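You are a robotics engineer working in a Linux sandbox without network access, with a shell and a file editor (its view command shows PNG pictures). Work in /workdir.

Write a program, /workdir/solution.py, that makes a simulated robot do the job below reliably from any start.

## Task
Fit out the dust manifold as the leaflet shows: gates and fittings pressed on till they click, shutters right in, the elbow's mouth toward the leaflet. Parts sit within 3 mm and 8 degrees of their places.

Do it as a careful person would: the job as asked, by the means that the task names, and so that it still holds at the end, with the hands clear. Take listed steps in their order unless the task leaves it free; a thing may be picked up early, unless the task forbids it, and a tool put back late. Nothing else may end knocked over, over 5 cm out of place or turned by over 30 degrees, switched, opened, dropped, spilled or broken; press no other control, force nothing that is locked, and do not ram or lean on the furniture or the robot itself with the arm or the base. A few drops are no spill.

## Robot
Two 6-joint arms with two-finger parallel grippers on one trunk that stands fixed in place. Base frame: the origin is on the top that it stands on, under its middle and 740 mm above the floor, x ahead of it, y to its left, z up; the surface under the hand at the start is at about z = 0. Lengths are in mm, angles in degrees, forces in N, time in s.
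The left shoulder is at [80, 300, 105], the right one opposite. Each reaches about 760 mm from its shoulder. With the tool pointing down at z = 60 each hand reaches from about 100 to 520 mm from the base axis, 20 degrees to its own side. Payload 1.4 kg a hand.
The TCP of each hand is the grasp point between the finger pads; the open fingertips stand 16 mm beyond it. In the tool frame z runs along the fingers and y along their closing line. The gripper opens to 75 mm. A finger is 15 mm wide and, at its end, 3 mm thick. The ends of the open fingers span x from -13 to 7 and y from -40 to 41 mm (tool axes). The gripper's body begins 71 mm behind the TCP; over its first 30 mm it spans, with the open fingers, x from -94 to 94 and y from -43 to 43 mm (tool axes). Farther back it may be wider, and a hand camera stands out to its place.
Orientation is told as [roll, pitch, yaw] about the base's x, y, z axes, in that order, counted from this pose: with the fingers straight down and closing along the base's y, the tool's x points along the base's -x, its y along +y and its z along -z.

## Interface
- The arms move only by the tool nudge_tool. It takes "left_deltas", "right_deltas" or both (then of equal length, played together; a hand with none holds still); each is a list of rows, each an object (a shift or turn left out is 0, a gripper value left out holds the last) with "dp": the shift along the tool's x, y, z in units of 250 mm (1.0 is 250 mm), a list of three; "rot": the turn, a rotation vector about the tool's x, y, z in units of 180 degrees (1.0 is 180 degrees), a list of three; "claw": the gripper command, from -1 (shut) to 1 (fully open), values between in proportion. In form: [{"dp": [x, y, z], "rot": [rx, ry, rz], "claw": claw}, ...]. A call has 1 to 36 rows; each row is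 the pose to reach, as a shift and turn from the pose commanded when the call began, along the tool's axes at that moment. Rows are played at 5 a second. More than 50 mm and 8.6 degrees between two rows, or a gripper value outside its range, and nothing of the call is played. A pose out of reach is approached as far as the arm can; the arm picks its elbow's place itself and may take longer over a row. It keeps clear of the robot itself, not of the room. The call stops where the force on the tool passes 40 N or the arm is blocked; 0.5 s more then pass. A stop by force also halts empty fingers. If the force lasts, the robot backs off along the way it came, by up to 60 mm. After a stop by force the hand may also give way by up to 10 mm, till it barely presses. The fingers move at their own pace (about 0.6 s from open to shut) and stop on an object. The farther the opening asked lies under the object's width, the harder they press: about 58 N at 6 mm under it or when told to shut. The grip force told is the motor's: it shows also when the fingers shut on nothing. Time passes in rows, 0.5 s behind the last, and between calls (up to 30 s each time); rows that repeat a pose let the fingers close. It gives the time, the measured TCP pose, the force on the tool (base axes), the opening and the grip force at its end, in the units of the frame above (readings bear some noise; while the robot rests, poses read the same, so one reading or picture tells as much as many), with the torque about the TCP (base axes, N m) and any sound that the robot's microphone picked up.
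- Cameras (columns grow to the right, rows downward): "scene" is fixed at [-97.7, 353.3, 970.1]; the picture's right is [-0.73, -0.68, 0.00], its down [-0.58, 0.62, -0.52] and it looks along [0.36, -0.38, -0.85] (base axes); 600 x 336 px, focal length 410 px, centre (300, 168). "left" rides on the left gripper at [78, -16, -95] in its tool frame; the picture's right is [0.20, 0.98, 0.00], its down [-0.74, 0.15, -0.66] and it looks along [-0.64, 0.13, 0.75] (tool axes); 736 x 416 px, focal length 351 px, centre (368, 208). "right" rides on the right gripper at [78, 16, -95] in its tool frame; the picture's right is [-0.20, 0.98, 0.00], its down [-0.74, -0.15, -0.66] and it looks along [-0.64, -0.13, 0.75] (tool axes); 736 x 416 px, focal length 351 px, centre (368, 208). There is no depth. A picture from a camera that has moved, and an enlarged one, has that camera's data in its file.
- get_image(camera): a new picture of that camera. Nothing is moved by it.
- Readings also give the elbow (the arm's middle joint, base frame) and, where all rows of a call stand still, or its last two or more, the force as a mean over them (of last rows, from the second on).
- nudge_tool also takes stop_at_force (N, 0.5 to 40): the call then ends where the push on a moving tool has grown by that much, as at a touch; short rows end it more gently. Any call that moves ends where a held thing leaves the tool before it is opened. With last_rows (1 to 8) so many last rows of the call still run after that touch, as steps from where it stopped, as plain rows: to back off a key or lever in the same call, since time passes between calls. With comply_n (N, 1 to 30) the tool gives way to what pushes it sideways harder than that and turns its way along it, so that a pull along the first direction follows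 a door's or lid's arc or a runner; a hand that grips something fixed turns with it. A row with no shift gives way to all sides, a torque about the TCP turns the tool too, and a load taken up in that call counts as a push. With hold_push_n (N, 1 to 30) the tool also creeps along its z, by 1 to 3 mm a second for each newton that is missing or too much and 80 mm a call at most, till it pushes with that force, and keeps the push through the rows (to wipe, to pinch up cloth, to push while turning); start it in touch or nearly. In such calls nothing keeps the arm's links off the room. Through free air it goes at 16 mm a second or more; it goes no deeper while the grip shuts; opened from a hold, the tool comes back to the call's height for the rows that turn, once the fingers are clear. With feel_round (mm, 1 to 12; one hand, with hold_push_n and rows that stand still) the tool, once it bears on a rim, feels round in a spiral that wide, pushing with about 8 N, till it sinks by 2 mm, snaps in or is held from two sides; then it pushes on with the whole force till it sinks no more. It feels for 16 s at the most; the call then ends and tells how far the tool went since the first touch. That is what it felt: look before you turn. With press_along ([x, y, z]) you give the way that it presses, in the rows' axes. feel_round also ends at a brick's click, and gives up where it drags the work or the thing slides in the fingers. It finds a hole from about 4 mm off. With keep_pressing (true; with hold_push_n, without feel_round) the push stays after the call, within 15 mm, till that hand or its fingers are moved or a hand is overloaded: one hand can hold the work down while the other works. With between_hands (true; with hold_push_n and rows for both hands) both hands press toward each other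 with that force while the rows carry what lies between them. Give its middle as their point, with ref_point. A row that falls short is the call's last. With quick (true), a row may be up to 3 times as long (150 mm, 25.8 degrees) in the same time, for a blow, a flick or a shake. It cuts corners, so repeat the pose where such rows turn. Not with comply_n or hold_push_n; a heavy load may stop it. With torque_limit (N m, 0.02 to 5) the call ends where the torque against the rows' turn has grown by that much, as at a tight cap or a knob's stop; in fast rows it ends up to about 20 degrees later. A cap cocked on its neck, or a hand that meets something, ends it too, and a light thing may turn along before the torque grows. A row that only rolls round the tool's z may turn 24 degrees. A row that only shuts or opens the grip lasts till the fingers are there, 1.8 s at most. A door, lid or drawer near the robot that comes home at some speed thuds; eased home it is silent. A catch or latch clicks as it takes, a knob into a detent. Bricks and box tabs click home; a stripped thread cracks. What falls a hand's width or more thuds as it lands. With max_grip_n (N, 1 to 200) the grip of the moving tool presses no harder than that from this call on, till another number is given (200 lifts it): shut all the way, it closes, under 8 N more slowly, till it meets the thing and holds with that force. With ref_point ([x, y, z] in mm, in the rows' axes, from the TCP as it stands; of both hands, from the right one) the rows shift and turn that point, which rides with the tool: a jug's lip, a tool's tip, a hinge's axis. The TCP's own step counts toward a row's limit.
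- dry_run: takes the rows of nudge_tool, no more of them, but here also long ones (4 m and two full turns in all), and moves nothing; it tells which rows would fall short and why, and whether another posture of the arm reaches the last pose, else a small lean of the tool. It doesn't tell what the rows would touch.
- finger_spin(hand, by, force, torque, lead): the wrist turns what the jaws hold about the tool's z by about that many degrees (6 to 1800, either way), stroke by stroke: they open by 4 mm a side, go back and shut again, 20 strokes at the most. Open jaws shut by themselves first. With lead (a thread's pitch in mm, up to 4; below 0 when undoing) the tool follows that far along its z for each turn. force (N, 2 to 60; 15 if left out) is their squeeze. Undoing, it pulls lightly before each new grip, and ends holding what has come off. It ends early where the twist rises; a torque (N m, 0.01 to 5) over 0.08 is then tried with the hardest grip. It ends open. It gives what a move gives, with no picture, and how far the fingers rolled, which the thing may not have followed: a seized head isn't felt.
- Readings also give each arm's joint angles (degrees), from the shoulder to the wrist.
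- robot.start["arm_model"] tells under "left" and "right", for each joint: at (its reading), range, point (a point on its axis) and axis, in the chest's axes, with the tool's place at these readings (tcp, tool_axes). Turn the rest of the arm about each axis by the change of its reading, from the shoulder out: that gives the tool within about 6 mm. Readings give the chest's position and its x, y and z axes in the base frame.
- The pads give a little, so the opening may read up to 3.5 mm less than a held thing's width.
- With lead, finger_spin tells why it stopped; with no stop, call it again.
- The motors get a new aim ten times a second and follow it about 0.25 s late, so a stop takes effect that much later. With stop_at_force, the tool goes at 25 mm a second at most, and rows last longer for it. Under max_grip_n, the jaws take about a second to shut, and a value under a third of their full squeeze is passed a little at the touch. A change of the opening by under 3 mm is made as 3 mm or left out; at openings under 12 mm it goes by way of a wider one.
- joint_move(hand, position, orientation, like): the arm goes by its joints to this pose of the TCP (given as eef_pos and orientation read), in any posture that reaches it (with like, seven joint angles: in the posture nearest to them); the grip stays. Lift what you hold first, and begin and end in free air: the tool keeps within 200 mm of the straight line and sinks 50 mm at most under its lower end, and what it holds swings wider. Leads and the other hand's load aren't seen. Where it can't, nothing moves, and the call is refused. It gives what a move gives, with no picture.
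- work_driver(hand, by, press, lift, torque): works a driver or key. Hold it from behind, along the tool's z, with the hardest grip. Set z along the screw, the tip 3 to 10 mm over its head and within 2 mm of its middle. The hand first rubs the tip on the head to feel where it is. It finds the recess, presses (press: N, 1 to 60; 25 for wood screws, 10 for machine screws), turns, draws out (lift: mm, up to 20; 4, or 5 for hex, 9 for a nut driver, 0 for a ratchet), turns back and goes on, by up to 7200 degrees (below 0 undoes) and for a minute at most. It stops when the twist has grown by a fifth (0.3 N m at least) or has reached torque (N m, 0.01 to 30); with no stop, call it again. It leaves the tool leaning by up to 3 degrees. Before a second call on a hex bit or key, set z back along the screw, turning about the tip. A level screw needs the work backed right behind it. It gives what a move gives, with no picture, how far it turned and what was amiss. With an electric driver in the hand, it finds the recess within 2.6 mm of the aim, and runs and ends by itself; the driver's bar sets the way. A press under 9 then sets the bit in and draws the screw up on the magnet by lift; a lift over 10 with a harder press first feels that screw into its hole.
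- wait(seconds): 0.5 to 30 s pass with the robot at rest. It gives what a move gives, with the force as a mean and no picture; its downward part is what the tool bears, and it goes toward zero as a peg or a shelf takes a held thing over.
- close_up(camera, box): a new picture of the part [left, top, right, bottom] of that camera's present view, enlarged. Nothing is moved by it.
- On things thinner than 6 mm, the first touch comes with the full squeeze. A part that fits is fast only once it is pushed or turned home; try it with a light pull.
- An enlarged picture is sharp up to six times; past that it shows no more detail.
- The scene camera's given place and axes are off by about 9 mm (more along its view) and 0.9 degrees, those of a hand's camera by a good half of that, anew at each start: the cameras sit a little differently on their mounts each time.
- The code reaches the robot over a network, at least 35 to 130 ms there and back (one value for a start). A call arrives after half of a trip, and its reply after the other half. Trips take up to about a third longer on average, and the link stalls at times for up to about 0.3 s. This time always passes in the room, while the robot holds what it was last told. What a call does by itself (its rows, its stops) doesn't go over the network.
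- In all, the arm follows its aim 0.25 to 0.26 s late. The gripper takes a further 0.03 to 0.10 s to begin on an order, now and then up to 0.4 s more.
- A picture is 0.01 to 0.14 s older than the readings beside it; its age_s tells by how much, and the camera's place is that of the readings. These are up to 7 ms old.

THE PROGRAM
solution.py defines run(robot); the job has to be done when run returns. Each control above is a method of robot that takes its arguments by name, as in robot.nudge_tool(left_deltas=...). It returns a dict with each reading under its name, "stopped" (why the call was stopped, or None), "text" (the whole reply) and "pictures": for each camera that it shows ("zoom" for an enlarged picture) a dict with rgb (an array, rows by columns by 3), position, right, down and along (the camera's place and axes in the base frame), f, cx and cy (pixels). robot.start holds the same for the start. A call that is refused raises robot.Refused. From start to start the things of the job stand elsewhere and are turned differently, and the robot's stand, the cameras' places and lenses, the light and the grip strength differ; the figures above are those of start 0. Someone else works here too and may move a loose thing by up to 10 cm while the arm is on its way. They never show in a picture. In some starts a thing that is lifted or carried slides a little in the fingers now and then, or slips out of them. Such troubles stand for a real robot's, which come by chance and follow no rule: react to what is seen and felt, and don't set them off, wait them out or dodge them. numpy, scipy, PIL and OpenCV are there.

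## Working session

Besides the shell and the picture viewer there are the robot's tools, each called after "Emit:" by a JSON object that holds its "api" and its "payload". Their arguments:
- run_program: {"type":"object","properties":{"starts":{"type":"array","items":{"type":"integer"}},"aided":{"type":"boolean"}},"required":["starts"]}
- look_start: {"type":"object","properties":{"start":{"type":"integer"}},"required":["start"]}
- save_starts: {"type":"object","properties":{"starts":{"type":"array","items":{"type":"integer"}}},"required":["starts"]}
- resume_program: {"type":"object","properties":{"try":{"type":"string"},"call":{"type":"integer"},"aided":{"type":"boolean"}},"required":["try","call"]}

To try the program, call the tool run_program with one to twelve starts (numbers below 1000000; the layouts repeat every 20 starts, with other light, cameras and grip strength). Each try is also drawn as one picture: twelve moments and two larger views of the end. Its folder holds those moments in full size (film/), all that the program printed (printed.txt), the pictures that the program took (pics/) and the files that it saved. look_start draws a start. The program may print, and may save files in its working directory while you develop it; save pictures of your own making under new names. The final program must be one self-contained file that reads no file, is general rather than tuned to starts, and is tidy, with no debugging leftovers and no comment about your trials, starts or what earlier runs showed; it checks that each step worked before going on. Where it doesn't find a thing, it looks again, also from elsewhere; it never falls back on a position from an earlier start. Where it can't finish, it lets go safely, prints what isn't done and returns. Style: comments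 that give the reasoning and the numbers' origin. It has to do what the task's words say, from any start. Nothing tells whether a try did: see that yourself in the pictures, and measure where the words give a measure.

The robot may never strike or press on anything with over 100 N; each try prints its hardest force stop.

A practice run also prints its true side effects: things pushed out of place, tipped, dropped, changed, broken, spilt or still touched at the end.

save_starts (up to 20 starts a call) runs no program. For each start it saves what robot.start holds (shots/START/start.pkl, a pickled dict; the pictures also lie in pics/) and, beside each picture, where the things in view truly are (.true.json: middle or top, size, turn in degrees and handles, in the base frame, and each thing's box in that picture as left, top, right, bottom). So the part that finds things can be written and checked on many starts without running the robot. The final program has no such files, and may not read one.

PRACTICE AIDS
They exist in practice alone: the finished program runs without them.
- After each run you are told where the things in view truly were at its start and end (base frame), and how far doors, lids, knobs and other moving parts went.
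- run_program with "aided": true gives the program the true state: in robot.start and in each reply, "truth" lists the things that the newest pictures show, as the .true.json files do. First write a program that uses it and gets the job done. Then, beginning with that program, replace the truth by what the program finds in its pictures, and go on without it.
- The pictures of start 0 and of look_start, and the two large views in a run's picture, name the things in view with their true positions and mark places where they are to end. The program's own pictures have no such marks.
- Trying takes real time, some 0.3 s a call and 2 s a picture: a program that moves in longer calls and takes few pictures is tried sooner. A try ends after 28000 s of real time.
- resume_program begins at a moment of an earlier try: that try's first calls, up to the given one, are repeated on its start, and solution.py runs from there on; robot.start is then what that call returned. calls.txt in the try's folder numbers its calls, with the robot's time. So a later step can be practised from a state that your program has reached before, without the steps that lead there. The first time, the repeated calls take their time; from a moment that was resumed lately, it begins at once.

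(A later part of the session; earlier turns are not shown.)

Emit:
{"api": "run_program", "payload": {"starts": [41,42,43,44,45,46,56,58,59,37], "aided": true}}

```text
start 41: the program ran to its end; ended at 1562 s after 766 calls; force stops 0; side effects: none; picture: runs/024_start41/film.png
truly, at the start (base frame, mm): gate shutter middle [271.0, 31.0, 10.0], turned -110.0 degrees; gate shutter middle [265.0, -89.0, 10.0], turned -77.0 degrees; gate shutter middle [244.0, 349.0, 10.0], turned 33.0 degrees; gate shutter middle [323.0, -339.0, 10.0], turned -58.0 degrees; red blast gate middle [345.0, -177.0, 25.0], turned -157.0 degrees; black elbow middle [522.0, 278.0, 23.0], turned 101.0 degrees; yellow blast gate middle [366.0, -13.0, 25.0], turned -94.0 degrees; grey reducer middle [484.0, -423.0, 21.0], turned 38.0 degrees; green blast gate middle [245.0, -192.0, 25.0], turned 126.0 degrees; ribbed hose cuff middle [231.0, 238.0, 27.0], turned -167.0 degrees; blue blast gate middle [357.0, 170.0, 25.0], turned 168.0 degrees; blanking cap middle [267.0, -489.0, 12.0], turned -75.0 degrees; pointed infill middle [380.0, -546.0, 10.0], turned 0.0 degrees; pointed infill middle [500.0, -546.0, 10.0], turned 0.0 degrees; under bar middle [438.0, -596.0, 10.0], turned 0.0 degrees; leaflet middle [656.0, -70.0, 133.0], turned -89.0 degrees
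truly, at the end (base frame, mm): gate shutter middle [458.0, 85.0, 88.0], turned -90.0 degrees; gate shutter middle [458.0, -185.0, 88.0], turned -90.0 degrees; gate shutter middle [458.0, -5.0, 88.0], turned -90.0 degrees; gate shutter middle [458.0, -95.0, 88.0], turned -90.0 degrees; red blast gate middle [470.0, 85.0, 82.0], turned -90.0 degrees; black elbow middle [480.0, 85.0, 126.0], turned -90.0 degrees; yellow blast gate middle [470.0, -5.0, 82.0], turned -90.0 degrees; grey reducer middle [470.0, -5.0, 120.0], turned -170.0 degrees; green blast gate middle [470.0, -95.0, 82.0], turned -90.0 degrees; ribbed hose cuff middle [470.0, -95.0, 116.0], turned 145.0 degrees; blue blast gate middle [470.0, -185.0, 82.0], turned -90.0 degrees; blanking cap middle [470.0, -185.0, 101.0], turned 16.0 degrees; pointed infill middle [380.0, -546.0, 10.0], turned 0.0 degrees; halved infill middle [265.0, -630.0, 10.0], turned -90.0 degrees; under bar middle [438.0, -596.0, 10.0], turned 0.0 degrees; pointed infill middle [500.0, -546.0, 10.0], turned 0.0 degrees
The manifold is fitted out.
766 1561.9 1637 183

start 42: the program ran to its end; ended at 1523 s after 755 calls; force stops 0; side effects: none; picture: runs/024_start42/film.png
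truly, at the start (base frame, mm): gate shutter middle [242.0, 118.0, 10.0], turned 2.0 degrees; gate shutter middle [226.0, -28.0, 10.0], turned -87.0 degrees; gate shutter middle [311.0, 427.0, 10.0], turned -84.0 degrees; gate shutter middle [260.0, -316.0, 10.0], turned -178.0 degrees; red blast gate middle [339.0, -58.0, 25.0], turned -80.0 degrees; black elbow middle [428.0, 340.0, 23.0], turned -41.0 degrees; yellow blast gate middle [363.0, 97.0, 25.0], turned 45.0 degrees; grey reducer middle [452.0, -198.0, 21.0], turned 11.0 degrees; green blast gate middle [353.0, -173.0, 25.0], turned 113.0 degrees; ribbed hose cuff middle [522.0, 438.0, 27.0], turned 92.0 degrees; blue blast gate middle [255.0, 249.0, 25.0], turned -132.0 degrees; blanking cap middle [503.0, -345.0, 12.0], turned 126.0 degrees; pointed infill middle [380.0, -446.0, 10.0], turned 0.0 degrees; pointed infill middle [500.0, -446.0, 10.0], turned 0.0 degrees; under bar middle [438.0, -496.0, 10.0], turned 0.0 degrees; under bar middle [438.0, -540.0, 10.0], turned 0.0 degrees
truly, at the end (base frame, mm): gate shutter middle [458.0, -85.0, 88.0], turned -90.0 degrees; gate shutter middle [458.0, 95.0, 88.0], turned -90.0 degrees; gate shutter middle [458.0, 185.0, 88.0], turned -90.0 degrees; gate shutter middle [458.0, 5.0, 88.0], turned -90.0 degrees; red blast gate middle [470.0, 185.0, 82.0], turned -90.0 degrees; black elbow middle [480.0, 185.0, 126.0], turned -91.0 degrees; yellow blast gate middle [470.0, 95.0, 82.0], turned -90.0 degrees; grey reducer middle [470.0, 95.0, 120.0], turned -162.0 degrees; green blast gate middle [470.0, 5.0, 82.0], turned -90.0 degrees; ribbed hose cuff middle [470.0, 5.0, 116.0], turned 74.0 degrees; blue blast gate middle [470.0, -85.0, 82.0],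 turned -90.0 degrees; blanking cap middle [470.0, -85.0, 101.0], turned 143.0 degrees; pointed infill middle [380.0, -446.0, 10.0], turned 0.0 degrees; halved infill middle [265.0, -530.0, 10.0], turned -90.0 degrees; under bar middle [438.0, -496.0, 10.0], turned 0.0 degrees; under bar middle [438.0, -540.0, 10.0], turned 0.0 degrees
Setback: the left arm finds no way.
Setback: the left arm was stopped: stopped in row 5 (left hand): the held thing left the tool; the commanded pose is now the measured one.
The manifold is fitted out.
755 1523.2 1629 186

start 43: the program ran to its end; ended at 154 s after 99 calls; force stops 0; side effects: none; picture: runs/024_start43/film.png
truly, at the start (base frame, mm): gate shutter middle [262.0, 51.0, 10.0], turned 79.0 degrees; gate shutter middle [192.0, -36.0, 10.0], turned -81.0 degrees; gate shutter middle [238.0, 305.0, 10.0], turned -42.0 degrees; gate shutter middle [266.0, -397.0, 10.0], turned 62.0 degrees; red blast gate middle [279.0, -148.0, 25.0], turned 48.0 degrees; black elbow middle [465.0, 301.0, 23.0], turned 60.0 degrees; yellow blast gate middle [290.0, 148.0, 25.0], turned -117.0 degrees; grey reducer middle [531.0, -282.0, 21.0], turned 125.0 degrees; green blast gate middle [215.0, -250.0, 25.0], turned 139.0 degrees; ribbed hose cuff middle [330.0, 297.0, 27.0], turned -117.0 degrees; blue blast gate middle [154.0, 183.0, 25.0], turned 117.0 degrees; blanking cap middle [417.0, -376.0, 12.0], turned 44.0 degrees; pointed infill middle [450.0, -496.0, 10.0], turned 0.0 degrees; pointed infill middle [330.0, -496.0, 10.0], turned 0.0 degrees; under bar middle [388.0, -546.0, 10.0], turned 0.0 degrees; under bar middle [388.0, -590.0, 10.0], turned 0.0 degrees
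truly, at the end (base frame, mm): gate shutter middle [262.0, 51.0, 10.0], turned 79.0 degrees; gate shutter middle [192.0, -36.0, 10.0], turned -81.0 degrees; gate shutter middle [238.0, 305.0, 10.0], turned -42.0 degrees; gate shutter middle [266.0, -397.0, 10.0], turned 62.0 degrees; red blast gate middle [279.0, -148.0, 25.0], turned 48.0 degrees; black elbow middle [465.0, 301.0, 23.0], turned 60.0 degrees; yellow blast gate middle [290.0, 148.0, 25.0], turned -117.0 degrees; grey reducer middle [531.0, -282.0, 21.0], turned 125.0 degrees; ribbed hose cuff middle [330.0, 297.0, 27.0], turned -117.0 degrees; blue blast gate middle [154.0, 183.0, 25.0], turned 117.0 degrees; blanking cap middle [417.0, -376.0, 12.0], turned 44.0 degrees; model slat middle [296.0, 659.0, 5.0], turned 0.0 degrees; model slat middle [304.0, 706.0, 5.0], turned 0.0 degrees; model slat middle [292.0, 753.0, 5.0], turned 0.0 degrees
Setback: the right arm was stopped: right hand out of reach, approached as far as the arm can.
Setback: the right arm is stuck.
Setback: the right arm is stuck.
Setback: the right arm is stuck.
Setback: the right arm is stuck.
Setback: the right arm is stuck.
Setback: the right arm is stuck.
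Setback: the right arm is stuck.
Setback: the right arm is stuck.
Setback: the right arm is stuck.
Setback: the right arm is stuck.
Setback: the right arm is stuck.
Setback: the right arm is stuck.
Setback: the right arm is stuck.
Setback: the right arm is stuck.
Setback: the right arm is stuck.
Setback: the right arm is stuck.
Setback: the right arm is stuck.
Setback: the right arm is stuck.
Setback: the right arm is stuck.
Setback: the right arm is stuck.
Giving up: there were too many setbacks.
Setback: the right arm is stuck.
Setback: the right arm is stuck.
Setback: the right arm is stuck.
Not done: the red gate is not fitted; the yellow gate is not fitted; the green gate is not fitted; the blue gate is not fitted; the steel shutter is not fitted; the steel shutter is not fitted; the steel shutter is not fitted; the steel shutter is not fitted; the black elbow is not fitted; the grey reducer is not fitted; the orange cuff is not fitted; the white cap is not fitted; the shutter at the red port was not seen to be right in; the shutter at the yellow port was not seen to be right in; the shutter at the green port was not seen to be right in; the shutter at the blue port was not seen to be right in.
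99 154.2 231 28

start 44: the program ran to its end; ended at 2294 s after 1060 calls; force stops 1, the hardest at 40 N; side effects: none; picture: runs/024_start44/film.png
truly, at the start (base frame, mm): gate shutter middle [260.0, 61.0, 10.0], turned -73.0 degrees; gate shutter middle [188.0, -59.0, 10.0], turned -101.0 degrees; gate shutter middle [164.0, 224.0, 10.0], turned 10.0 degrees; gate shutter middle [161.0, -239.0, 10.0], turned -101.0 degrees; red blast gate middle [319.0, -25.0, 25.0], turned 175.0 degrees; black elbow middle [391.0, 367.0, 23.0], turned 27.0 degrees; yellow blast gate middle [277.0, 199.0, 25.0], turned 124.0 degrees; grey reducer middle [318.0, -321.0, 21.0], turned -166.0 degrees; green blast gate middle [298.0, -143.0, 25.0], turned -110.0 degrees; ribbed hose cuff middle [282.0, 310.0, 27.0], turned 62.0 degrees; blue blast gate middle [404.0, 260.0, 25.0], turned 156.0 degrees; blanking cap middle [411.0, -395.0, 12.0], turned -84.0 degrees; pointed infill middle [450.0, -496.0, 10.0], turned 0.0 degrees; pointed infill middle [330.0, -496.0, 10.0], turned 0.0 degrees; under bar middle [388.0, -546.0, 10.0], turned 0.0 degrees; under bar middle [388.0, -590.0, 10.0], turned 0.0 degrees
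truly, at the end (base frame, mm): gate shutter middle [408.0, -135.0, 88.0], turned -90.0 degrees; gate shutter middle [334.0, 0.0, 7.0], turned 33.0 degrees; gate shutter middle [408.0, -45.0, 88.0], turned -90.0 degrees; gate shutter middle [408.0, 45.0, 88.0], turned -90.0 degrees; red blast gate middle [420.0, 135.0, 82.0], turned -90.0 degrees; black elbow middle [391.0, 367.0, 23.0], turned 27.0 degrees; yellow blast gate middle [420.0, 45.0, 82.0], turned -90.0 degrees; grey reducer middle [318.0, -321.0, 21.0], turned -166.0 degrees; green blast gate middle [420.0, -45.0, 82.0], turned -90.0 degrees; ribbed hose cuff middle [282.0, 310.0, 27.0], turned 62.0 degrees; blue blast gate middle [420.0, -135.0, 82.0], turned -90.0 degrees; blanking cap middle [411.0, -395.0, 12.0], turned -84.0 degrees; pointed infill middle [330.0, -496.0, 10.0], turned 0.0 degrees; under bar middle [388.0, -546.0, 10.0], turned 0.0 degrees; pointed infill middle [450.0, -496.0, 10.0], turned 0.0 degrees; halved infill middle [215.0, -580.0, 10.0], turned -90.0 degrees
Setback: the left arm was stopped: stopped in row 7 (left hand): the held thing left the tool; the commanded pose is now the measured one.
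Setback: the left arm was stopped: stopped in row 5 (left hand): the held thing left the tool; the commanded pose is now the measured one.
Setback: the left arm was stopped: stopped in row 6 (left hand): the held thing left the tool; the commanded pose is now the measured one.
Setback: the steel shutter is not where it was.
Setback: the steel shutter is not where it was.
Setback: the fingers missed the steel shutter.
Setback: the steel shutter is not where it was.
Setback: the steel shutter is not where it was.
Setback: the steel shutter is not where it was.
Setback: the fingers missed the steel shutter.
Setback: the steel shutter is not where it was.
Setback: no way is found to take the steel shutter.
Setback: the steel shutter is not where it was.
Setback: the fingers missed the steel shutter.
Setback: the steel shutter is not where it was.
Setback: the right arm was stopped: right hand out of reach, approached as far as the arm can.
Setback: the fingers missed the steel shutter.
Setback: the right arm was stopped: stopped in row 1 (right hand): the force on the tool passed its limit at 40 N (the readings are from after the stop); the commanded pose is now the measured one.
Setback: no way is found to take the steel shutter.
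Setback: no way is found to take the steel shutter.
Setback: the steel shutter is not where it was.
Giving up: there were too many setbacks.
Not done: the steel shutter is not fitted; the black elbow is not fitted; the grey reducer is not fitted; the orange cuff is not fitted; the white cap is not fitted; the shutter at the red port was not seen to be right in; the shutter at the yellow port was not seen to be right in; the shutter at the green port was not seen to be right in; the shutter at the blue port was not seen to be right in.
1060 2294.3 1984 294

start 45: the program ran to its end; ended at 1490 s after 762 calls; force stops 0; side effects: none; picture: runs/024_start45/film.png
truly, at the start (base frame, mm): gate shutter middle [178.0, 68.0, 10.0], turned -89.0 degrees; gate shutter middle [168.0, -83.0, 10.0], turned -79.0 degrees; gate shutter middle [257.0, 385.0, 10.0], turned -95.0 degrees; gate shutter middle [6.0, -153.0, 10.0], turned -143.0 degrees; red blast gate middle [281.0, -65.0, 25.0], turned 127.0 degrees; black elbow middle [567.0, 355.0, 23.0], turned 100.0 degrees; yellow blast gate middle [275.0, 95.0, 25.0], turned 72.0 degrees; grey reducer middle [498.0, -214.0, 21.0], turned 36.0 degrees; green blast gate middle [228.0, -167.0, 25.0], turned 177.0 degrees; ribbed hose cuff middle [129.0, 140.0, 27.0], turned 171.0 degrees; blanking cap middle [277.0, -423.0, 12.0], turned 111.0 degrees; pointed infill middle [400.0, -496.0, 10.0], turned 0.0 degrees; pointed infill middle [280.0, -496.0, 10.0], turned 0.0 degrees; leaflet middle [552.0, 55.0, 133.0], turned -90.0 degrees; under bar middle [338.0, -546.0, 10.0], turned 0.0 degrees; under bar middle [338.0, -590.0, 10.0], turned 0.0 degrees
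truly, at the end (base frame, mm): gate shutter middle [358.0, -45.0, 88.0], turned -90.0 degrees; gate shutter middle [358.0, -135.0, 88.0], turned -90.0 degrees; gate shutter middle [358.0, 135.0, 88.0], turned -90.0 degrees; gate shutter middle [358.0, 45.0, 88.0], turned -90.0 degrees; red blast gate middle [370.0, 135.0, 82.0], turned -90.0 degrees; black elbow middle [380.0, 135.0, 126.0], turned -89.0 degrees; yellow blast gate middle [370.0, 45.0, 82.0], turned -90.0 degrees; grey reducer middle [370.0, 45.0, 120.0], turned 157.0 degrees; green blast gate middle [370.0, -45.0, 82.0], turned -90.0 degrees; ribbed hose cuff middle [370.0, -45.0, 116.0], turned 124.0 degrees; blue blast gate middle [370.0, -135.0, 82.0], turned -90.0 degrees; blanking cap middle [370.0, -135.0, 101.0], turned 100.0 degrees; pointed infill middle [280.0, -496.0, 10.0], turned 0.0 degrees; under bar middle [338.0, -546.0, 10.0], turned 0.0 degrees; pointed infill middle [400.0, -496.0, 10.0], turned 0.0 degrees; under bar middle [338.0, -590.0, 10.0], turned 0.0 degrees
Setback: the slot of the green gate cannot be made out.
The manifold is fitted out.
762 1490.2 1642 193

start 46: the program ran to its end; ended at 3506 s after 1374 calls; force stops 0; side effects: none; picture: runs/024_start46/film.png
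truly, at the start (base frame, mm): gate shutter middle [327.0, 78.0, 10.0], turned -96.0 degrees; gate shutter middle [213.0, -21.0, 10.0], turned 178.0 degrees; gate shutter middle [311.0, 442.0, 10.0], turned 25.0 degrees; gate shutter middle [274.0, -219.0, 10.0], turned -152.0 degrees; black elbow middle [585.0, 467.0, 23.0], turned -129.0 degrees; yellow blast gate middle [337.0, 238.0, 25.0], turned -101.0 degrees; grey reducer middle [499.0, -384.0, 21.0], turned -177.0 degrees; green blast gate middle [439.0, -208.0, 25.0], turned -63.0 degrees; ribbed hose cuff middle [188.0, 198.0, 27.0], turned -54.0 degrees; blue blast gate middle [449.0, 322.0, 25.0], turned -42.0 degrees; blanking cap middle [550.0, -250.0, 12.0], turned -4.0 degrees; pointed infill middle [380.0, -446.0, 10.0], turned 0.0 degrees; pointed infill middle [500.0, -446.0, 10.0], turned 0.0 degrees; under bar middle [438.0, -496.0, 10.0], turned 0.0 degrees; under bar middle [438.0, -540.0, 10.0], turned 0.0 degrees; halved infill middle [265.0, -530.0, 10.0], turned -90.0 degrees
truly, at the end (base frame, mm): gate shutter middle [327.0, 78.0, 10.0], turned -96.0 degrees; gate shutter middle [213.0, -21.0, 10.0], turned 178.0 degrees; gate shutter middle [311.0, 442.0, 10.0], turned 25.0 degrees; gate shutter middle [274.0, -219.0, 10.0], turned -152.0 degrees; black elbow middle [585.0, 467.0, 23.0], turned -129.0 degrees; grey reducer middle [499.0, -384.0, 21.0], turned -177.0 degrees; green blast gate middle [470.0, 5.0, 82.0], turned -90.0 degrees; ribbed hose cuff middle [188.0, 198.0, 27.0], turned -54.0 degrees; blue blast gate middle [764.0, 348.0, 25.0], turned -1.0 degrees; blanking cap middle [550.0, -250.0, 12.0], turned -4.0 degrees; pointed infill middle [380.0, -446.0,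 10.0], turned 0.0 degrees; halved infill middle [265.0, -530.0, 10.0], turned -90.0 degrees; under bar middle [438.0, -496.0, 10.0], turned 0.0 degrees; under bar middle [438.0, -540.0, 10.0], turned 0.0 degrees; pointed infill middle [500.0, -446.0, 10.0], turned 0.0 degrees; frame stile middle [428.0, -592.0, 10.0], turned 0.0 degrees
Setback: the blue gate is not where it was.
  [201] heard: thud
Setback: the left arm was stopped: stopped in row 6 (left hand): the held thing left the tool; the commanded pose is now the measured one.
Setback: no way is found to take the blue gate.
Setback: no way is found to take the blue gate.
Setback: no way is found to take the blue gate.
Setback: no way is found to take the blue gate.
Setback: no way is found to take the blue gate.
Setback: no way is found to take the blue gate.
Setback: no way is found to take the blue gate.
Setback: no way is found to take the blue gate.
Setback: no way is found to take the blue gate.
Setback: no way is found to take the blue gate.
Setback: no way is found to take the blue gate.
Setback: no way is found to take the blue gate.
Setback: no way is found to take the blue gate.
Setback: no way is found to take the blue gate.
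Setback: no way is found to take the blue gate.
Setback: no way is found to take the blue gate.
Setback: no way is found to take the blue gate.
Setback: no way is found to take the blue gate.
Setback: no way is found to take the blue gate.
Giving up: there were too many setbacks.
Not done: the blue gate is not fitted; the steel shutter is not fitted; the steel shutter is not fitted; the steel shutter is not fitted; the steel shutter is not fitted; the black elbow is not fitted; the grey reducer is not fitted; the orange cuff is not fitted; the white cap is not fitted; the shutter at the red port was not seen to be right in; the shutter at the yellow port was not seen to be right in; the shutter at the green port was not seen to be right in; the shutter at the blue port was not seen to be right in.
1374 3506.1 2651 466

start 56: the program ran to its end; ended at 5011 s after 2207 calls; force stops 0; side effects: none; picture: runs/024_start56/film.png
truly, at the start (base frame, mm): gate shutter middle [254.0, -187.0, 10.0], turned -96.0 degrees; gate shutter middle [250.0, -340.0, 10.0], turned -80.0 degrees; gate shutter middle [146.0, 18.0, 10.0], turned 95.0 degrees; red blast gate middle [378.0, -280.0, 25.0], turned 168.0 degrees; black elbow middle [511.0, 126.0, 23.0], turned -64.0 degrees; yellow blast gate middle [388.0, -116.0, 25.0], turned 101.0 degrees; grey reducer middle [635.0, -623.0, 21.0], turned -70.0 degrees; green blast gate middle [270.0, -490.0, 25.0], turned -69.0 degrees; ribbed hose cuff middle [132.0, 141.0, 27.0], turned 61.0 degrees; blue blast gate middle [227.0, -106.0, 25.0], turned -69.0 degrees; blanking cap middle [55.0, -459.0, 12.0], turned 32.0 degrees; model slat middle [346.0, 409.0, 5.0], turned 0.0 degrees; model slat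 middle [354.0, 456.0, 5.0], turned 0.0 degrees; model slat middle [342.0, 503.0, 5.0], turned 0.0 degrees; leaflet middle [656.0, -259.0, 133.0], turned -87.0 degrees
truly, at the end (base frame, mm): gate shutter middle [458.0, -115.0, 88.0], turned -91.0 degrees; gate shutter middle [457.0, -205.0, 88.0], turned -90.0 degrees; gate shutter middle [458.0, -385.0, 88.0], turned -91.0 degrees; gate shutter middle [351.0, -251.0, 31.0], turned -36.0 degrees; red blast gate middle [470.0, -115.0, 82.0], turned -91.0 degrees; black elbow middle [480.0, -115.0, 126.0], turned -91.0 degrees; yellow blast gate middle [470.0, -205.0, 82.0], turned -90.0 degrees; grey reducer middle [470.0, -205.0, 120.0], turned -179.0 degrees; green blast gate middle [357.0, -242.0, 25.0], turned -36.0 degrees; ribbed hose cuff middle [357.0, -242.0, 59.0], turned 36.0 degrees; blue blast gate middle [470.0, -385.0, 82.0], turned -90.0 degrees; blanking cap middle [470.0, -385.0, 101.0], turned 93.0 degrees; model slat middle [346.0, 409.0, 5.0], turned 0.0 degrees; model slat middle [354.0, 456.0, 5.0], turned 0.0 degrees; model slat middle [342.0, 503.0, 5.0], turned 0.0 degrees; pointed infill middle [380.0, -746.0, 10.0], turned 0.0 degrees
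Setback: the steel shutter is not where it was.
Setback: the left arm was stopped: stopped in row 5 (left hand): the held thing left the tool; the commanded pose is now the measured one.
Setback: the orange cuff did not click.
  [526] heard: pop
Setback: the fingers missed the orange cuff.
Setback: the right arm was stopped: right hand out of reach, approached as far as the arm can.
Setback: the grey reducer is not where it was.
Setback: the right arm was stopped: right hand out of reach, approached as far as the arm can.
Setback: the right arm was stopped: right hand out of reach, approached as far as the arm can.
Setback: the right arm was stopped: right hand out of reach, approached as far as the arm can.
Setback: the orange cuff is not where it was.
Setback: the orange cuff is not where it was.
Setback: the left arm was stopped: left hand out of reach, approached as far as the arm can.
Setback: the orange cuff is not where it was.
Setback: the left arm was stopped: left hand out of reach, approached as far as the arm can.
Setback: the orange cuff is not where it was.
Setback: the orange cuff is not where it was.
Setback: the orange cuff is not where it was.
Setback: the orange cuff is not where it was.
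Setback: the grey reducer is not where it was.
Setback: no way is found to take the orange cuff.
Setback: no way is found to take the orange cuff.
Giving up: there were too many setbacks.
Not done: the orange cuff is not fitted; the shutter at the red port was not seen to be right in; the shutter at the yellow port was not seen to be right in; the shutter at the green port was not seen to be right in; the shutter at the blue port was not seen to be right in.
2207 5011.3 3624 447

start 58: the program ran to its end; ended at 2631 s after 1192 calls; force stops 0; side effects: none; picture: runs/024_start58/film.png
truly, at the start (base frame, mm): gate shutter middle [337.0, 83.0, 10.0], turned -103.0 degrees; gate shutter middle [222.0, -39.0, 10.0], turned -173.0 degrees; gate shutter middle [284.0, 369.0, 10.0], turned -50.0 degrees; red blast gate middle [346.0, -65.0, 25.0], turned -62.0 degrees; black elbow middle [639.0, 335.0, 23.0], turned -132.0 degrees; yellow blast gate middle [337.0, 172.0, 25.0], turned -123.0 degrees; grey reducer middle [504.0, -263.0, 21.0], turned -113.0 degrees; green blast gate middle [346.0, -186.0, 25.0], turned 20.0 degrees; ribbed hose cuff middle [220.0, 93.0, 27.0], turned 166.0 degrees; blue blast gate middle [447.0, 358.0, 25.0], turned -80.0 degrees; blanking cap middle [187.0, -137.0, 12.0], turned 174.0 degrees; pointed infill middle [380.0, -446.0, 10.0], turned 0.0 degrees; pointed infill middle [500.0, -446.0, 10.0], turned 0.0 degrees; under bar middle [438.0, -496.0, 10.0], turned 0.0 degrees; under bar middle [438.0, -540.0, 10.0], turned 0.0 degrees; halved infill middle [265.0, -530.0, 10.0], turned -90.0 degrees
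truly, at the end (base frame, mm): gate shutter middle [458.0, 95.0, 88.0], turned -90.0 degrees; gate shutter middle [458.0, 185.0, 88.0], turned -90.0 degrees; gate shutter middle [372.0, -12.0, 22.0], turned 120.0 degrees; gate shutter middle [221.0, -220.0, 10.0], turned 123.0 degrees; red blast gate middle [470.0, 185.0, 82.0], turned -90.0 degrees; black elbow middle [639.0, 335.0, 23.0], turned -132.0 degrees; yellow blast gate middle [470.0, 95.0, 82.0], turned -90.0 degrees; grey reducer middle [504.0, -263.0, 21.0], turned -113.0 degrees; green blast gate middle [336.0, -34.0, 29.0], turned 121.0 degrees; ribbed hose cuff middle [220.0, 93.0, 27.0], turned 166.0 degrees; blue blast gate middle [470.0, -85.0, 82.0], turned -90.0 degrees; blanking cap middle [187.0, -137.0, 12.0], turned 174.0 degrees; pointed infill middle [380.0, -446.0, 10.0], turned 0.0 degrees; halved infill middle [265.0, -530.0, 10.0], turned -90.0 degrees; under bar middle [438.0, -496.0, 10.0], turned 0.0 degrees; under bar middle [438.0, -540.0, 10.0], turned 0.0 degrees
  [343] heard: pop
The green gate has come off.
Setback: the seat of the green gate cannot be made out.
Setback: the left arm finds no way.
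Setback: the green gate is not where it was.
Setback: the slot of the green gate cannot be made out.
Setback: the slot of the green gate cannot be made out.
Setback: the slot of the green gate cannot be made out.
Setback: the green gate is not where it was.
Setback: the green gate is not where it was.
Setback: the slot of the green gate cannot be made out.
Setback: the green gate is not where it was.
Setback: the slot of the green gate cannot be made out.
Setback: the green gate is not where it was.
Setback: the slot of the green gate cannot be made out.
Setback: the slot of the green gate cannot be made out.
Setback: the slot of the green gate cannot be made out.
Setback: the green gate is not where it was.
Setback: the slot of the green gate cannot be made out.
Setback: the slot of the green gate cannot be made out.
Setback: the green gate is not where it was.
Setback: the slot of the green gate cannot be made out.
Setback: the green gate is not where it was.
Giving up: there were too many setbacks.
Not done: the green gate is not fitted; the steel shutter is not fitted; the black elbow is not fitted; the grey reducer is not fitted; the orange cuff is not fitted; the white cap is not fitted; the shutter at the red port was not seen to be right in; the shutter at the yellow port was not seen to be right in; the shutter at the green port was not seen to be right in; the shutter at the blue port was not seen to be right in.
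1192 2630.8 2397 441

start 59: the program ran to its end; ended at 4651 s after 1867 calls; force stops 0; side effects: none; picture: runs/024_start59/film.png
truly, at the start (base frame, mm): gate shutter middle [199.0, 112.0, 10.0], turned 93.0 degrees; gate shutter middle [261.0, -8.0, 10.0], turned -122.0 degrees; gate shutter middle [252.0, 344.0, 10.0], turned -163.0 degrees; gate shutter middle [195.0, -210.0, 10.0], turned -42.0 degrees; black elbow middle [450.0, 325.0, 23.0], turned 138.0 degrees; yellow blast gate middle [342.0, 149.0, 25.0], turned 8.0 degrees; grey reducer middle [566.0, -284.0, 21.0], turned 3.0 degrees; green blast gate middle [476.0, -266.0, 25.0], turned 179.0 degrees; ribbed hose cuff middle [494.0, 436.0, 27.0], turned 145.0 degrees; blue blast gate middle [239.0, 195.0, 25.0], turned -66.0 degrees; blanking cap middle [324.0, -323.0, 12.0], turned -92.0 degrees; pointed infill middle [380.0, -446.0, 10.0], turned 0.0 degrees; pointed infill middle [500.0, -446.0, 10.0], turned 0.0 degrees; under bar middle [438.0, -496.0, 10.0], turned 0.0 degrees; under bar middle [438.0, -540.0, 10.0], turned 0.0 degrees; frame stile middle [428.0, -592.0, 10.0], turned 0.0 degrees
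truly, at the end (base frame, mm): gate shutter middle [199.0, 112.0, 10.0], turned 93.0 degrees; gate shutter middle [261.0, -8.0, 10.0], turned -122.0 degrees; gate shutter middle [252.0, 344.0, 10.0], turned -163.0 degrees; gate shutter middle [195.0, -210.0, 10.0], turned -42.0 degrees; red blast gate middle [470.0, 185.0, 82.0], turned -90.0 degrees; black elbow middle [450.0, 325.0, 23.0], turned 138.0 degrees; yellow blast gate middle [391.0, 175.0, 29.0], turned 2.0 degrees; grey reducer middle [712.0, -323.0, 20.0], turned 38.0 degrees; green blast gate middle [470.0, 5.0, 82.0], turned -91.0 degrees; ribbed hose cuff middle [494.0, 436.0, 27.0], turned 145.0 degrees; blue blast gate middle [470.0, -85.0, 82.0], turned -90.0 degrees; blanking cap middle [327.0, -327.0, 12.0], turned -97.0 degrees; pointed infill middle [380.0, -446.0, 10.0], turned 0.0 degrees; halved infill middle [265.0, -530.0, 10.0], turned -90.0 degrees; under bar middle [438.0, -496.0, 10.0], turned 0.0 degrees; under bar middle [438.0, -540.0, 10.0], turned 0.0 degrees
Setback: the left arm was stopped: stopped in row 5 (left hand): the held thing left the tool; the commanded pose is now the measured one.
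Setback: the fingers missed the yellow gate.
Setback: the right arm was stopped: stopped in row 5 (right hand): the held thing left the tool; the commanded pose is now the measured one.
Setback: the right arm was stopped: stopped in row 7 (right hand): the held thing left the tool; the commanded pose is now the measured one.
Setback: no way is found to take the yellow gate.
Setback: no way is found to take the yellow gate.
Setback: no way is found to take the yellow gate.
Setback: the slot of the yellow gate cannot be made out.
Setback: no way is found to take the yellow gate.
Setback: no way is found to take the yellow gate.
Setback: no way is found to take the yellow gate.
Setback: no way is found to take the yellow gate.
Setback: no way is found to take the yellow gate.
Setback: no way is found to take the yellow gate.
Setback: no way is found to take the yellow gate.
Setback: no way is found to take the yellow gate.
Setback: no way is found to take the yellow gate.
Setback: no way is found to take the yellow gate.
Setback: no way is found to take the yellow gate.
Setback: no way is found to take the yellow gate.
Setback: no way is found to take the yellow gate.
Giving up: there were too many setbacks.
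Not done: the yellow gate is not fitted; the steel shutter is not fitted; the steel shutter is not fitted; the steel shutter is not fitted; the steel shutter is not fitted; the black elbow is not fitted; the grey reducer is not fitted; the orange cuff is not fitted; the white cap is not fitted; the shutter at the red port was not seen to be right in; the shutter at the yellow port was not seen to be right in; the shutter at the green port was not seen to be right in; the shutter at the blue port was not seen to be right in.
1867 4650.8 3446 682

start 37: the program ran to its end; ended at 1383 s after 691 calls; force stops 0; side effects: none; picture: runs/024_start37/film.png
truly, at the start (base frame, mm): gate shutter middle [276.0, -70.0, 10.0], turned -90.0 degrees; gate shutter middle [206.0, -226.0, 10.0], turned -131.0 degrees; gate shutter middle [304.0, 186.0, 10.0], turned 160.0 degrees; gate shutter middle [175.0, -451.0, 10.0], turned 155.0 degrees; red blast gate middle [321.0, -240.0, 25.0], turned 82.0 degrees; black elbow middle [447.0, 176.0, 23.0], turned 57.0 degrees; grey reducer middle [306.0, -566.0, 21.0], turned -117.0 degrees; green blast gate middle [321.0, -372.0, 25.0], turned -160.0 degrees; ribbed hose cuff middle [145.0, -38.0, 27.0], turned 19.0 degrees; blanking cap middle [465.0, -439.0, 12.0], turned -180.0 degrees; model slat middle [346.0, 509.0, 5.0], turned 0.0 degrees; model slat middle [354.0, 556.0, 5.0], turned 0.0 degrees; leaflet middle [652.0, -139.0, 133.0], turned -94.0 degrees; pointed infill middle [380.0, -646.0, 10.0], turned 0.0 degrees; pointed infill middle [500.0, -646.0, 10.0], turned 0.0 degrees; under bar middle [438.0, -696.0, 10.0], turned 0.0 degrees
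truly, at the end (base frame, mm): gate shutter middle [458.0, -285.0, 88.0], turned -90.0 degrees; gate shutter middle [458.0, -105.0, 88.0], turned -90.0 degrees; gate shutter middle [458.0, -195.0, 88.0], turned -90.0 degrees; black elbow middle [480.0, -15.0, 126.0], turned -90.0 degrees; yellow blast gate middle [470.0, -105.0, 82.0], turned -90.0 degrees; grey reducer middle [470.0, -105.0, 120.0], turned 134.0 degrees; green blast gate middle [470.0, -195.0, 82.0], turned -90.0 degrees; ribbed hose cuff middle [470.0, -195.0, 116.0], turned -72.0 degrees; blue blast gate middle [470.0, -285.0, 82.0], turned -90.0 degrees; blanking cap middle [470.0, -285.0, 101.0], turned 124.0 degrees; pointed infill middle [380.0, -646.0, 10.0], turned 0.0 degrees; halved infill middle [265.0, -730.0, 10.0], turned -90.0 degrees; pointed infill middle [500.0, -646.0, 10.0], turned 0.0 degrees; under bar middle [438.0, -696.0, 10.0], turned 0.0 degrees; under bar middle [438.0, -740.0, 10.0], turned 0.0 degrees
Setback: the yellow gate is not where it was.
The manifold is fitted out.
691 1382.5 1515 188
```

```bash
cd /workdir; export OMP_NUM_THREADS=1 OPENBLAS_NUM_THREADS=1; cat tmp/slips.py; cat tmp/calls.py; cat tmp/blk.py; python3 tmp/slips.py '024_*'
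```

```text
exec(open('/workdir/dl.py').read())
for d in sorted(glob.glob('runs/'+sys.argv[1])):
    run=os.path.basename(d)
    try: L=load(run,False)
    except Exception as e: continue
    part=None;t_grip=None;start=None
    for i,(n,name,kw,r) in enumerate(L):
        if name=='nudge_tool':
            side='left' if 'left_deltas' in kw else 'right';rows=kw[side+'_deltas']
            if rows[0].get('claw')==-1: t_grip=r['time_s'];start=np.array(r[side+'_eef_pos']);ng=n
            if r.get('stopped') and 'left the tool' in r['stopped']:
                lk=[e[2] for e in L[:i] if e[1]=='note:look'][-1]
                print(run,n,side,'held',lk['part'],'calls since grip',n-ng,'s',round(r['time_s']-t_grip,1),'from',start,'at',r[side+'_eef_pos'],r.get('heard'),r[side+'_grip_width'])
exec(open('/workdir/dl.py').read())
a,b=map(int,sys.argv[2].split('-'))
for n,name,kw,r in load(sys.argv[1],False):
    if a<=n<=b and not name.startswith('note'):
        s='left' if 'left_deltas' in kw or kw.get('hand',kw.get('camera'))=='left' else 'right'
        rows=kw.get(s+'_deltas',[])
        J=lambda s:(lambda a,side:np.array([-side*a[0],a[1],a[3],a[4],side*(a[5]-90),side*a[6]]).round())(r[s+'_joint angles'],1 if s=='left' else -1)
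        if name in('get_image','close_up'): print(n,name,s);continue
        print(n,name,s,len(rows),rows and rows[0].get('claw',''),'tcp',np.round(r[s+'_eef_pos']),'q',J(s),'w',r[s+'_grip_width'],'F',r[s+'_wrist_force'],r.get('heard',''),r['stopped'] or '',*[v for k,v in r.items() if 'reach' in k])
import sys,re
B=open(f'/workdir/runs/{sys.argv[1]}/debug.txt').read().split('== ')
for b in B:
    if re.search(sys.argv[2],b):
        for l in b.split('\n'):
            if len(sys.argv)<4 or not re.search(sys.argv[3],l): print(re.sub(r' +',' ',l)[:150])
        print('-----')
024_start42 708 left held black elbow calls since grip 3 s 4.3 from [321.8 161.3  19.3] at [326.5, 159.3, 117.1] None 37.9
024_start44 379 left held steel shutter calls since grip 4 s 5.4 from [258.4 -28.5  31. ] at [297.1, 126.4, 106.0] None 0.0
024_start44 397 left held steel shutter calls since grip 3 s 3.6 from [271.3  87.1  32. ] at [272.7, 88.3, 133.6] None 0.0
024_start44 512 left held steel shutter calls since grip 4 s 5.2 from [ 172.6 -160.3   39.4] at [266.3, -44.4, 143.5] None 0.0
024_start46 201 left held blue gate calls since grip 3 s 4.1 from [511.7 319.5  50. ] at [504.3, 318.6, 194.0] thud 2.2
024_start56 337 left held None calls since grip 1 s 1.6 from [165.4   5.8  30.4] at [166.1, 7.3, 62.8] None 0.0
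024_start59 140 left held red gate calls since grip 5 s 9.0 from [376.7   9.3  47.1] at [236.9, -94.4, 83.7] None 0.0
024_start59 188 right held None calls since grip 1 s 1.7 from [349.5 147.5  40.6] at [351.2, 151.2, 83.7] None 29.7
024_start59 456 right held green gate calls since grip 4 s 6.7 from [ 474.6 -264.2   45.9] at [455.4, -140.4, 176.4] None 0.0
```

```bash
cd /workdir; export OMP_NUM_THREADS=1 OPENBLAS_NUM_THREADS=1; tail -32 runs/024_start43/debug.txt | head -14 | cut -c1-160; python3 tmp/calls.py 024_start43 48-60; echo; awk '/^\[3[0-6][0-9]\] checkpoint/{f=1} f' runs/024_start58/debug.txt | sed -n 1,48p | sed 's/  */ /g' | cut -c1-150
```

```text
[14] sight left 0.47 q [ -58.  -18.  109.   62.   42. -109.] miss 0 -> [ 0.03  0.    0.03  0.   -0.13  0.  ]
[18] sight left 0.43 q [-38.  11.  80.  62.  -7.  39.] miss [11.55  3.64  3.78 -0.41 -0.97 -0.08] -> [ 0.35  0.41 -0.17  0.1   0.27  0.05]
[21] sight left 0.48 q [ -79.   18.   71.   80.   56. -112.] miss [-0.18 -0.31  0.62  0.25 -0.71 -0.21] -> [-0.17  0.13 -0.18  0.22 -0.48 -0.11]
[23] sight left 0.42 q [ -64.   14.  103.   50.   55. -108.] miss [-1.94 -0.68  0.03 -0.15 -0.22 -0.43] -> [-0.93 -0.73 -0.16 -0.04 -0.02 -0.26]
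[26] sight left 0.42 q [-71.  36.  62.  79.  54. -98.] miss [-0.41 -1.91 -1.19 -0.08 -0.11 -0.13] -> [-0.29 -1.41 -0.73 -0.03 -0.06 -0.08]
[32] sight right 0.40 q [ 61.  17.  92.  60. -44. 103.] miss [13.77 15.13 -4.28 -1.04  0.77  2.99] -> [ 0.01  0.   -0.01 -0.01  0.02 -0.  ]
[36] sight right 0.41 q [ 33.  36.  49.  78.  16. -40.] miss [10.94 -2.8   4.56  0.42 -2.19  0.23] -> [ 2.2   0.17  2.37 -0.2   0.03 -0.08]
[39] sight right 0.42 q [ 62. -35. 153.   7. -43. 113.] miss [-0.26  0.66 -3.09 -0.7  -0.46  0.23] -> [-0.3   0.01 -1.51 -0.34 -0.6   0.08]
[42] sight right 0.38 q [ 29. -12. 101.  55.  24. -51.] miss [ 0.96 -0.61  1.56  0.03 -0.39 -0.08] -> [ 0.38 -0.25  0.83  0.03 -0.27 -0.02]
[46] sight right 0.42 q [ 65. -33. 126.  49. -43.  98.] miss [-1.63  1.98 -1.72 -0.37 -0.74  0.08] -> [-1.09  1.36 -1.12 -0.32 -0.73  0.04]
[46] checkpoint step
[53] SETBACK the right arm was stopped: right hand out of reach, approached as far as the arm can
[55] SETBACK the right arm is stuck
[57] SETBACK the right arm is stuck
48 get_image right
49 nudge_tool right 20  tcp [330. -44. 172.] q [ 22.  22.  81.  75.  42. -45.] w 1.5 F [-2.3, -0.9, -0.9]  
50 nudge_tool right 7  tcp [320.  37. 199.] q [ 30.  28.  77.  73.  57. -81.] w 1.5 F [-1.6, -1.2, -1.2]  
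51 get_image right
52 nudge_tool right 13  tcp [115. 211. 249.] q [  74.   38.   36.   81.   18. -108.] w 1.5 F [-0.3, -4.0, -1.3]  
53 nudge_tool right 3  tcp [115. 211. 249.] q [  74.   38.   36.   81.   18. -108.] w 1.5 F [-0.7, -2.8, -2.0]   row 1 (row 1: the arm would meet the other arm; short by 16.0 mm and 3.0 degrees)
54 nudge_tool right 3  tcp [115. 211. 249.] q [  74.   38.   36.   81.   18. -108.] w 1.5 F [-0.8, -3.4, -2.6]   row 1 (row 1: the arm would meet the other arm; short by 13.0 mm and 0.0 degrees)
56 nudge_tool right 3  tcp [115. 211. 249.] q [  74.   38.   36.   81.   18. -108.] w 1.5 F [-1.5, -2.8, -2.2]   row 1 (row 1: the arm would meet the other arm; short by 13.0 mm and 0.0 degrees)
58 nudge_tool right 3  tcp [115. 211. 249.] q [  74.   38.   36.   81.   18. -108.] w 1.5 F [0.4, -3.1, -3.3]   row 1 (row 1: the arm would meet the other arm; short by 13.0 mm and 0.0 degrees)
60 nudge_tool right 3  tcp [115. 211. 249.] q [  74.   38.   36.   81.   18. -108.] w 1.5 F [-1.6, -3.4, -2.2]   row 1 (row 1: the arm would meet the other arm; short by 13.0 mm and 0.0 degrees)

[306] checkpoint step
== steel shutter left lean 22 width 25.6 to green [419.87 7.94 78.5 0. 0. 0.66]
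[310] refind steel shutter [ 5.8 -19.66 -2.67 -1.37 0.07 0.1 ] 0.47 0.62 134 [0, 48, 38]
[312] refind steel shutter [ 0.77 -1.35 0.54 -0.61 -0.02 -0.38] 0.58 0.62 173 [69, 69]
 run [-1.91 5.29 1.1 1.06 0.23 -0.17] lag [ 1.49 -0.75 1.65 -0.11 -0.2 -2.32]
 run [ 0.33 2.06 0.52 0.39 0.06 -0.03] lag [ 1.57 -0.52 1.5 -0.19 -0.1 -2.29]
 run [ 0.79 0.04 1.45 -0.08 0.09 0.03] lag [ 1.53 -0.37 1.07 0.19 -0.21 -2.18]
 width 24.8 25.6 grip off [ 1.08 0.45 1.06 0.01 -0.12 0.03]
[321] in hand [-0.52 0.44 -0.19 -0.17 -0.16 -0.64] 0.54 0.66 89 36 24.8
[325] in hand [ 0. 0.07 0.1 -0.06 -0.07 -0.05] 0.51 0.65 85 33 24.8
[325] host [ 1.18 0.82 -0.23 -0.03 0.03 -0.16] 0.67 0.60 124
 part from seat [-72.42 3.77 3.81 0.82 -0.86 0.42]
 run [-2.41 -4.66 -3.05 -0.46 0.22 -0. ] lag [ 0.36 0.73 0.52 0.73 -1.1 -0.94]
 run [ 0.7 -2.47 0.08 -0.47 -0.44 0.24] lag [ 0.29 0.61 0.73 0.52 -0.93 -0.65]
 run [ 1.9 -3.55 1.28 -0.52 -0.39 -0.15] lag [ 0.26 0.78 0.36 0.75 -1.04 -0.78]
 run [ 1.66 -0.76 0.2 -0.37 -0.24 -0.01] lag [ 0.37 0.66 0.62 0.67 -1.12 -0.88]
[335] in hand [-0.09 0.1 0.12 0.07 -0.01 0.13] 0.52 0.66 86 34 24.8
[335] host [-0.59 -0.03 0.24 0.02 -0.08 -0.02] 0.69 0.62 142
 part from seat [-61.92 0.97 -0.05 0.33 0.31 -0.12]
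 entered [-51.15 0.48 -1.5 0.4 0.76 -0.21] F [-1.5 1.9 -1.9] lag [ 0.47 0.56 0.82 0.36 -0.86 -0.88]
 entered [-46.45 0.61 -0.9 0.3 -0.32 0.49] F [-1.4 1. -2.1] lag [-0.16 0.01 1. -1.17 2.39 0.78]
 pushed 30 1.5 [-28.12 1.02 -0.54 0.3 0.36 0.09] F [-2.8 1.5 -1.8] lag [ 0.38 0.07 1.4 -0.93 -0.1 -0.69] 
 pushed 15 1.5 [-21.1 0.85 -0.14 0.43 1.41 0.16] F [-5.2 2.2 -1.2] lag [ 0.76 0.44 1.14 -1.99 0.28 -1.32] 
 pushed 15 3 [-21.52 0.92 0.01 0.41 1.57 0.16] F [-2.2 -3. -2.3] lag [ 1.05 -2.78 2.12 -4.75 3.64 -1.33] 
 pushed 15 4.5 [-21.24 1.47 -0.04 0.44 1.6 0.13] F [-2.5 -2.1 -3.4] lag [ 1.29 -2.79 1.94 -6.24 4.56 -1.24] 
 pushed 0 1.5 [0.83 0.91 0.05 0.76 0.17 0.14] F [-5.6 1.4 -2.6] lag [ 0.63 -0.01 1.86 -2.59 1.67 -0.91] pop
[346] checkpoint step
== green gate left lean 30 width 56 to green [469.37 8.5 57.2 0. 0. 0.66]
[349] refind green gate [ 1.06 1.82 0.79 0.18 -0.34 0.27] 0.53 0.49 317 [86, 88]
 [350] big lag [ 0.45 0.42 3.95 -1.98 -0.99 -1.02] at [-40.34 36.88 66.04 54.34 19.23 34.48]
[351] refind green gate [ 0.13 -0.52 0.25 -0.13 0.04 -0.06] 0.56 0.50 306 [87, 87]
 [353] big lag [ 0.36 0.31 3.52 -2.21 -0.97 0.94] at [-39.65 37.91 67.1 51.47 18.95 36.76]
 run [ 0.78 -0.75 -4.01 0.15 -0.42 -0.82] lag [ 0.36 0.31 3.52 -2.21 -0.97 0.94]
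 [355] big lag [ 0.43 0.9 3.23 -1.38 -0.93 -0.62] at [-39.72 37.72 67.32 50.7 18.99 33.78]
 run [-2.34 2.65 -9.93 0.74 1.09 0.44] lag [ 0.43 0.9 3.23 -1.38 -0.93 -0.62]
 [356] big lag [-0.61 -2.71 3.43 0.59 0.61 1.17] at [-41.24 33.62 67.32 54.56 22.41 36.89]
 [357] big lag [ 0.39 0.81 3.36 -1.63 -1.08 0.78] at [-39.66 38.18 67.52 50.66 19.03 36.89]
 run [-2.21 1.67 -4.66 0.85 0.55 -1.11] lag [ 0.39 0.81 3.36 -1.63 -1.08 0.78]
 width 55.8 56 grip off [-4.2 -1.76 -2.89 0.18 -0.53 -1.39]
[360] in hand [ 0.26 0.2 -0.69 0.05 0.11 -0.04] 0.56 0.45 283 67 55.8
[362] in hand [ 0.06 -0. -0.07 0.03 0.01 -0.01] 0.56 0.45 283 68 55.8
[362] host [-0.26 1.17 0.03 0.02 -0.04 -0.01] 0.43 0.42 235
 part from seat [ 0.77 -1.56 32.94 0.19 0.47 0.19]
 run [-2.18 -0.54 -1.07 -0.23 0.35 0.82] lag [-0.48 -3.19 3.03 -1.94 -1.02 -0.54]
 run [-1.6 1.76 -2.55 0.58 0.47 -1.01] lag [-0.41 -3.23 3.45 -2.11 -1.3 0.85]
 run [-0.93 -0.86 -1.75 -0.19 -0.14 0.8 ] lag [-0.57 -3.4 3.78 -2.51 -0.91 -0.63]
 run [-1.86 1.89 -1.82 0.61 0.24 -0.1 ] lag [-0.6 -3.39 3.64 -2.26 -0.72 -0.84]
[372] in hand [-0.8 0.19 1.03 -0.5 -1.66 -0.6 ] 0.49 0.43 282 61 55.4
```

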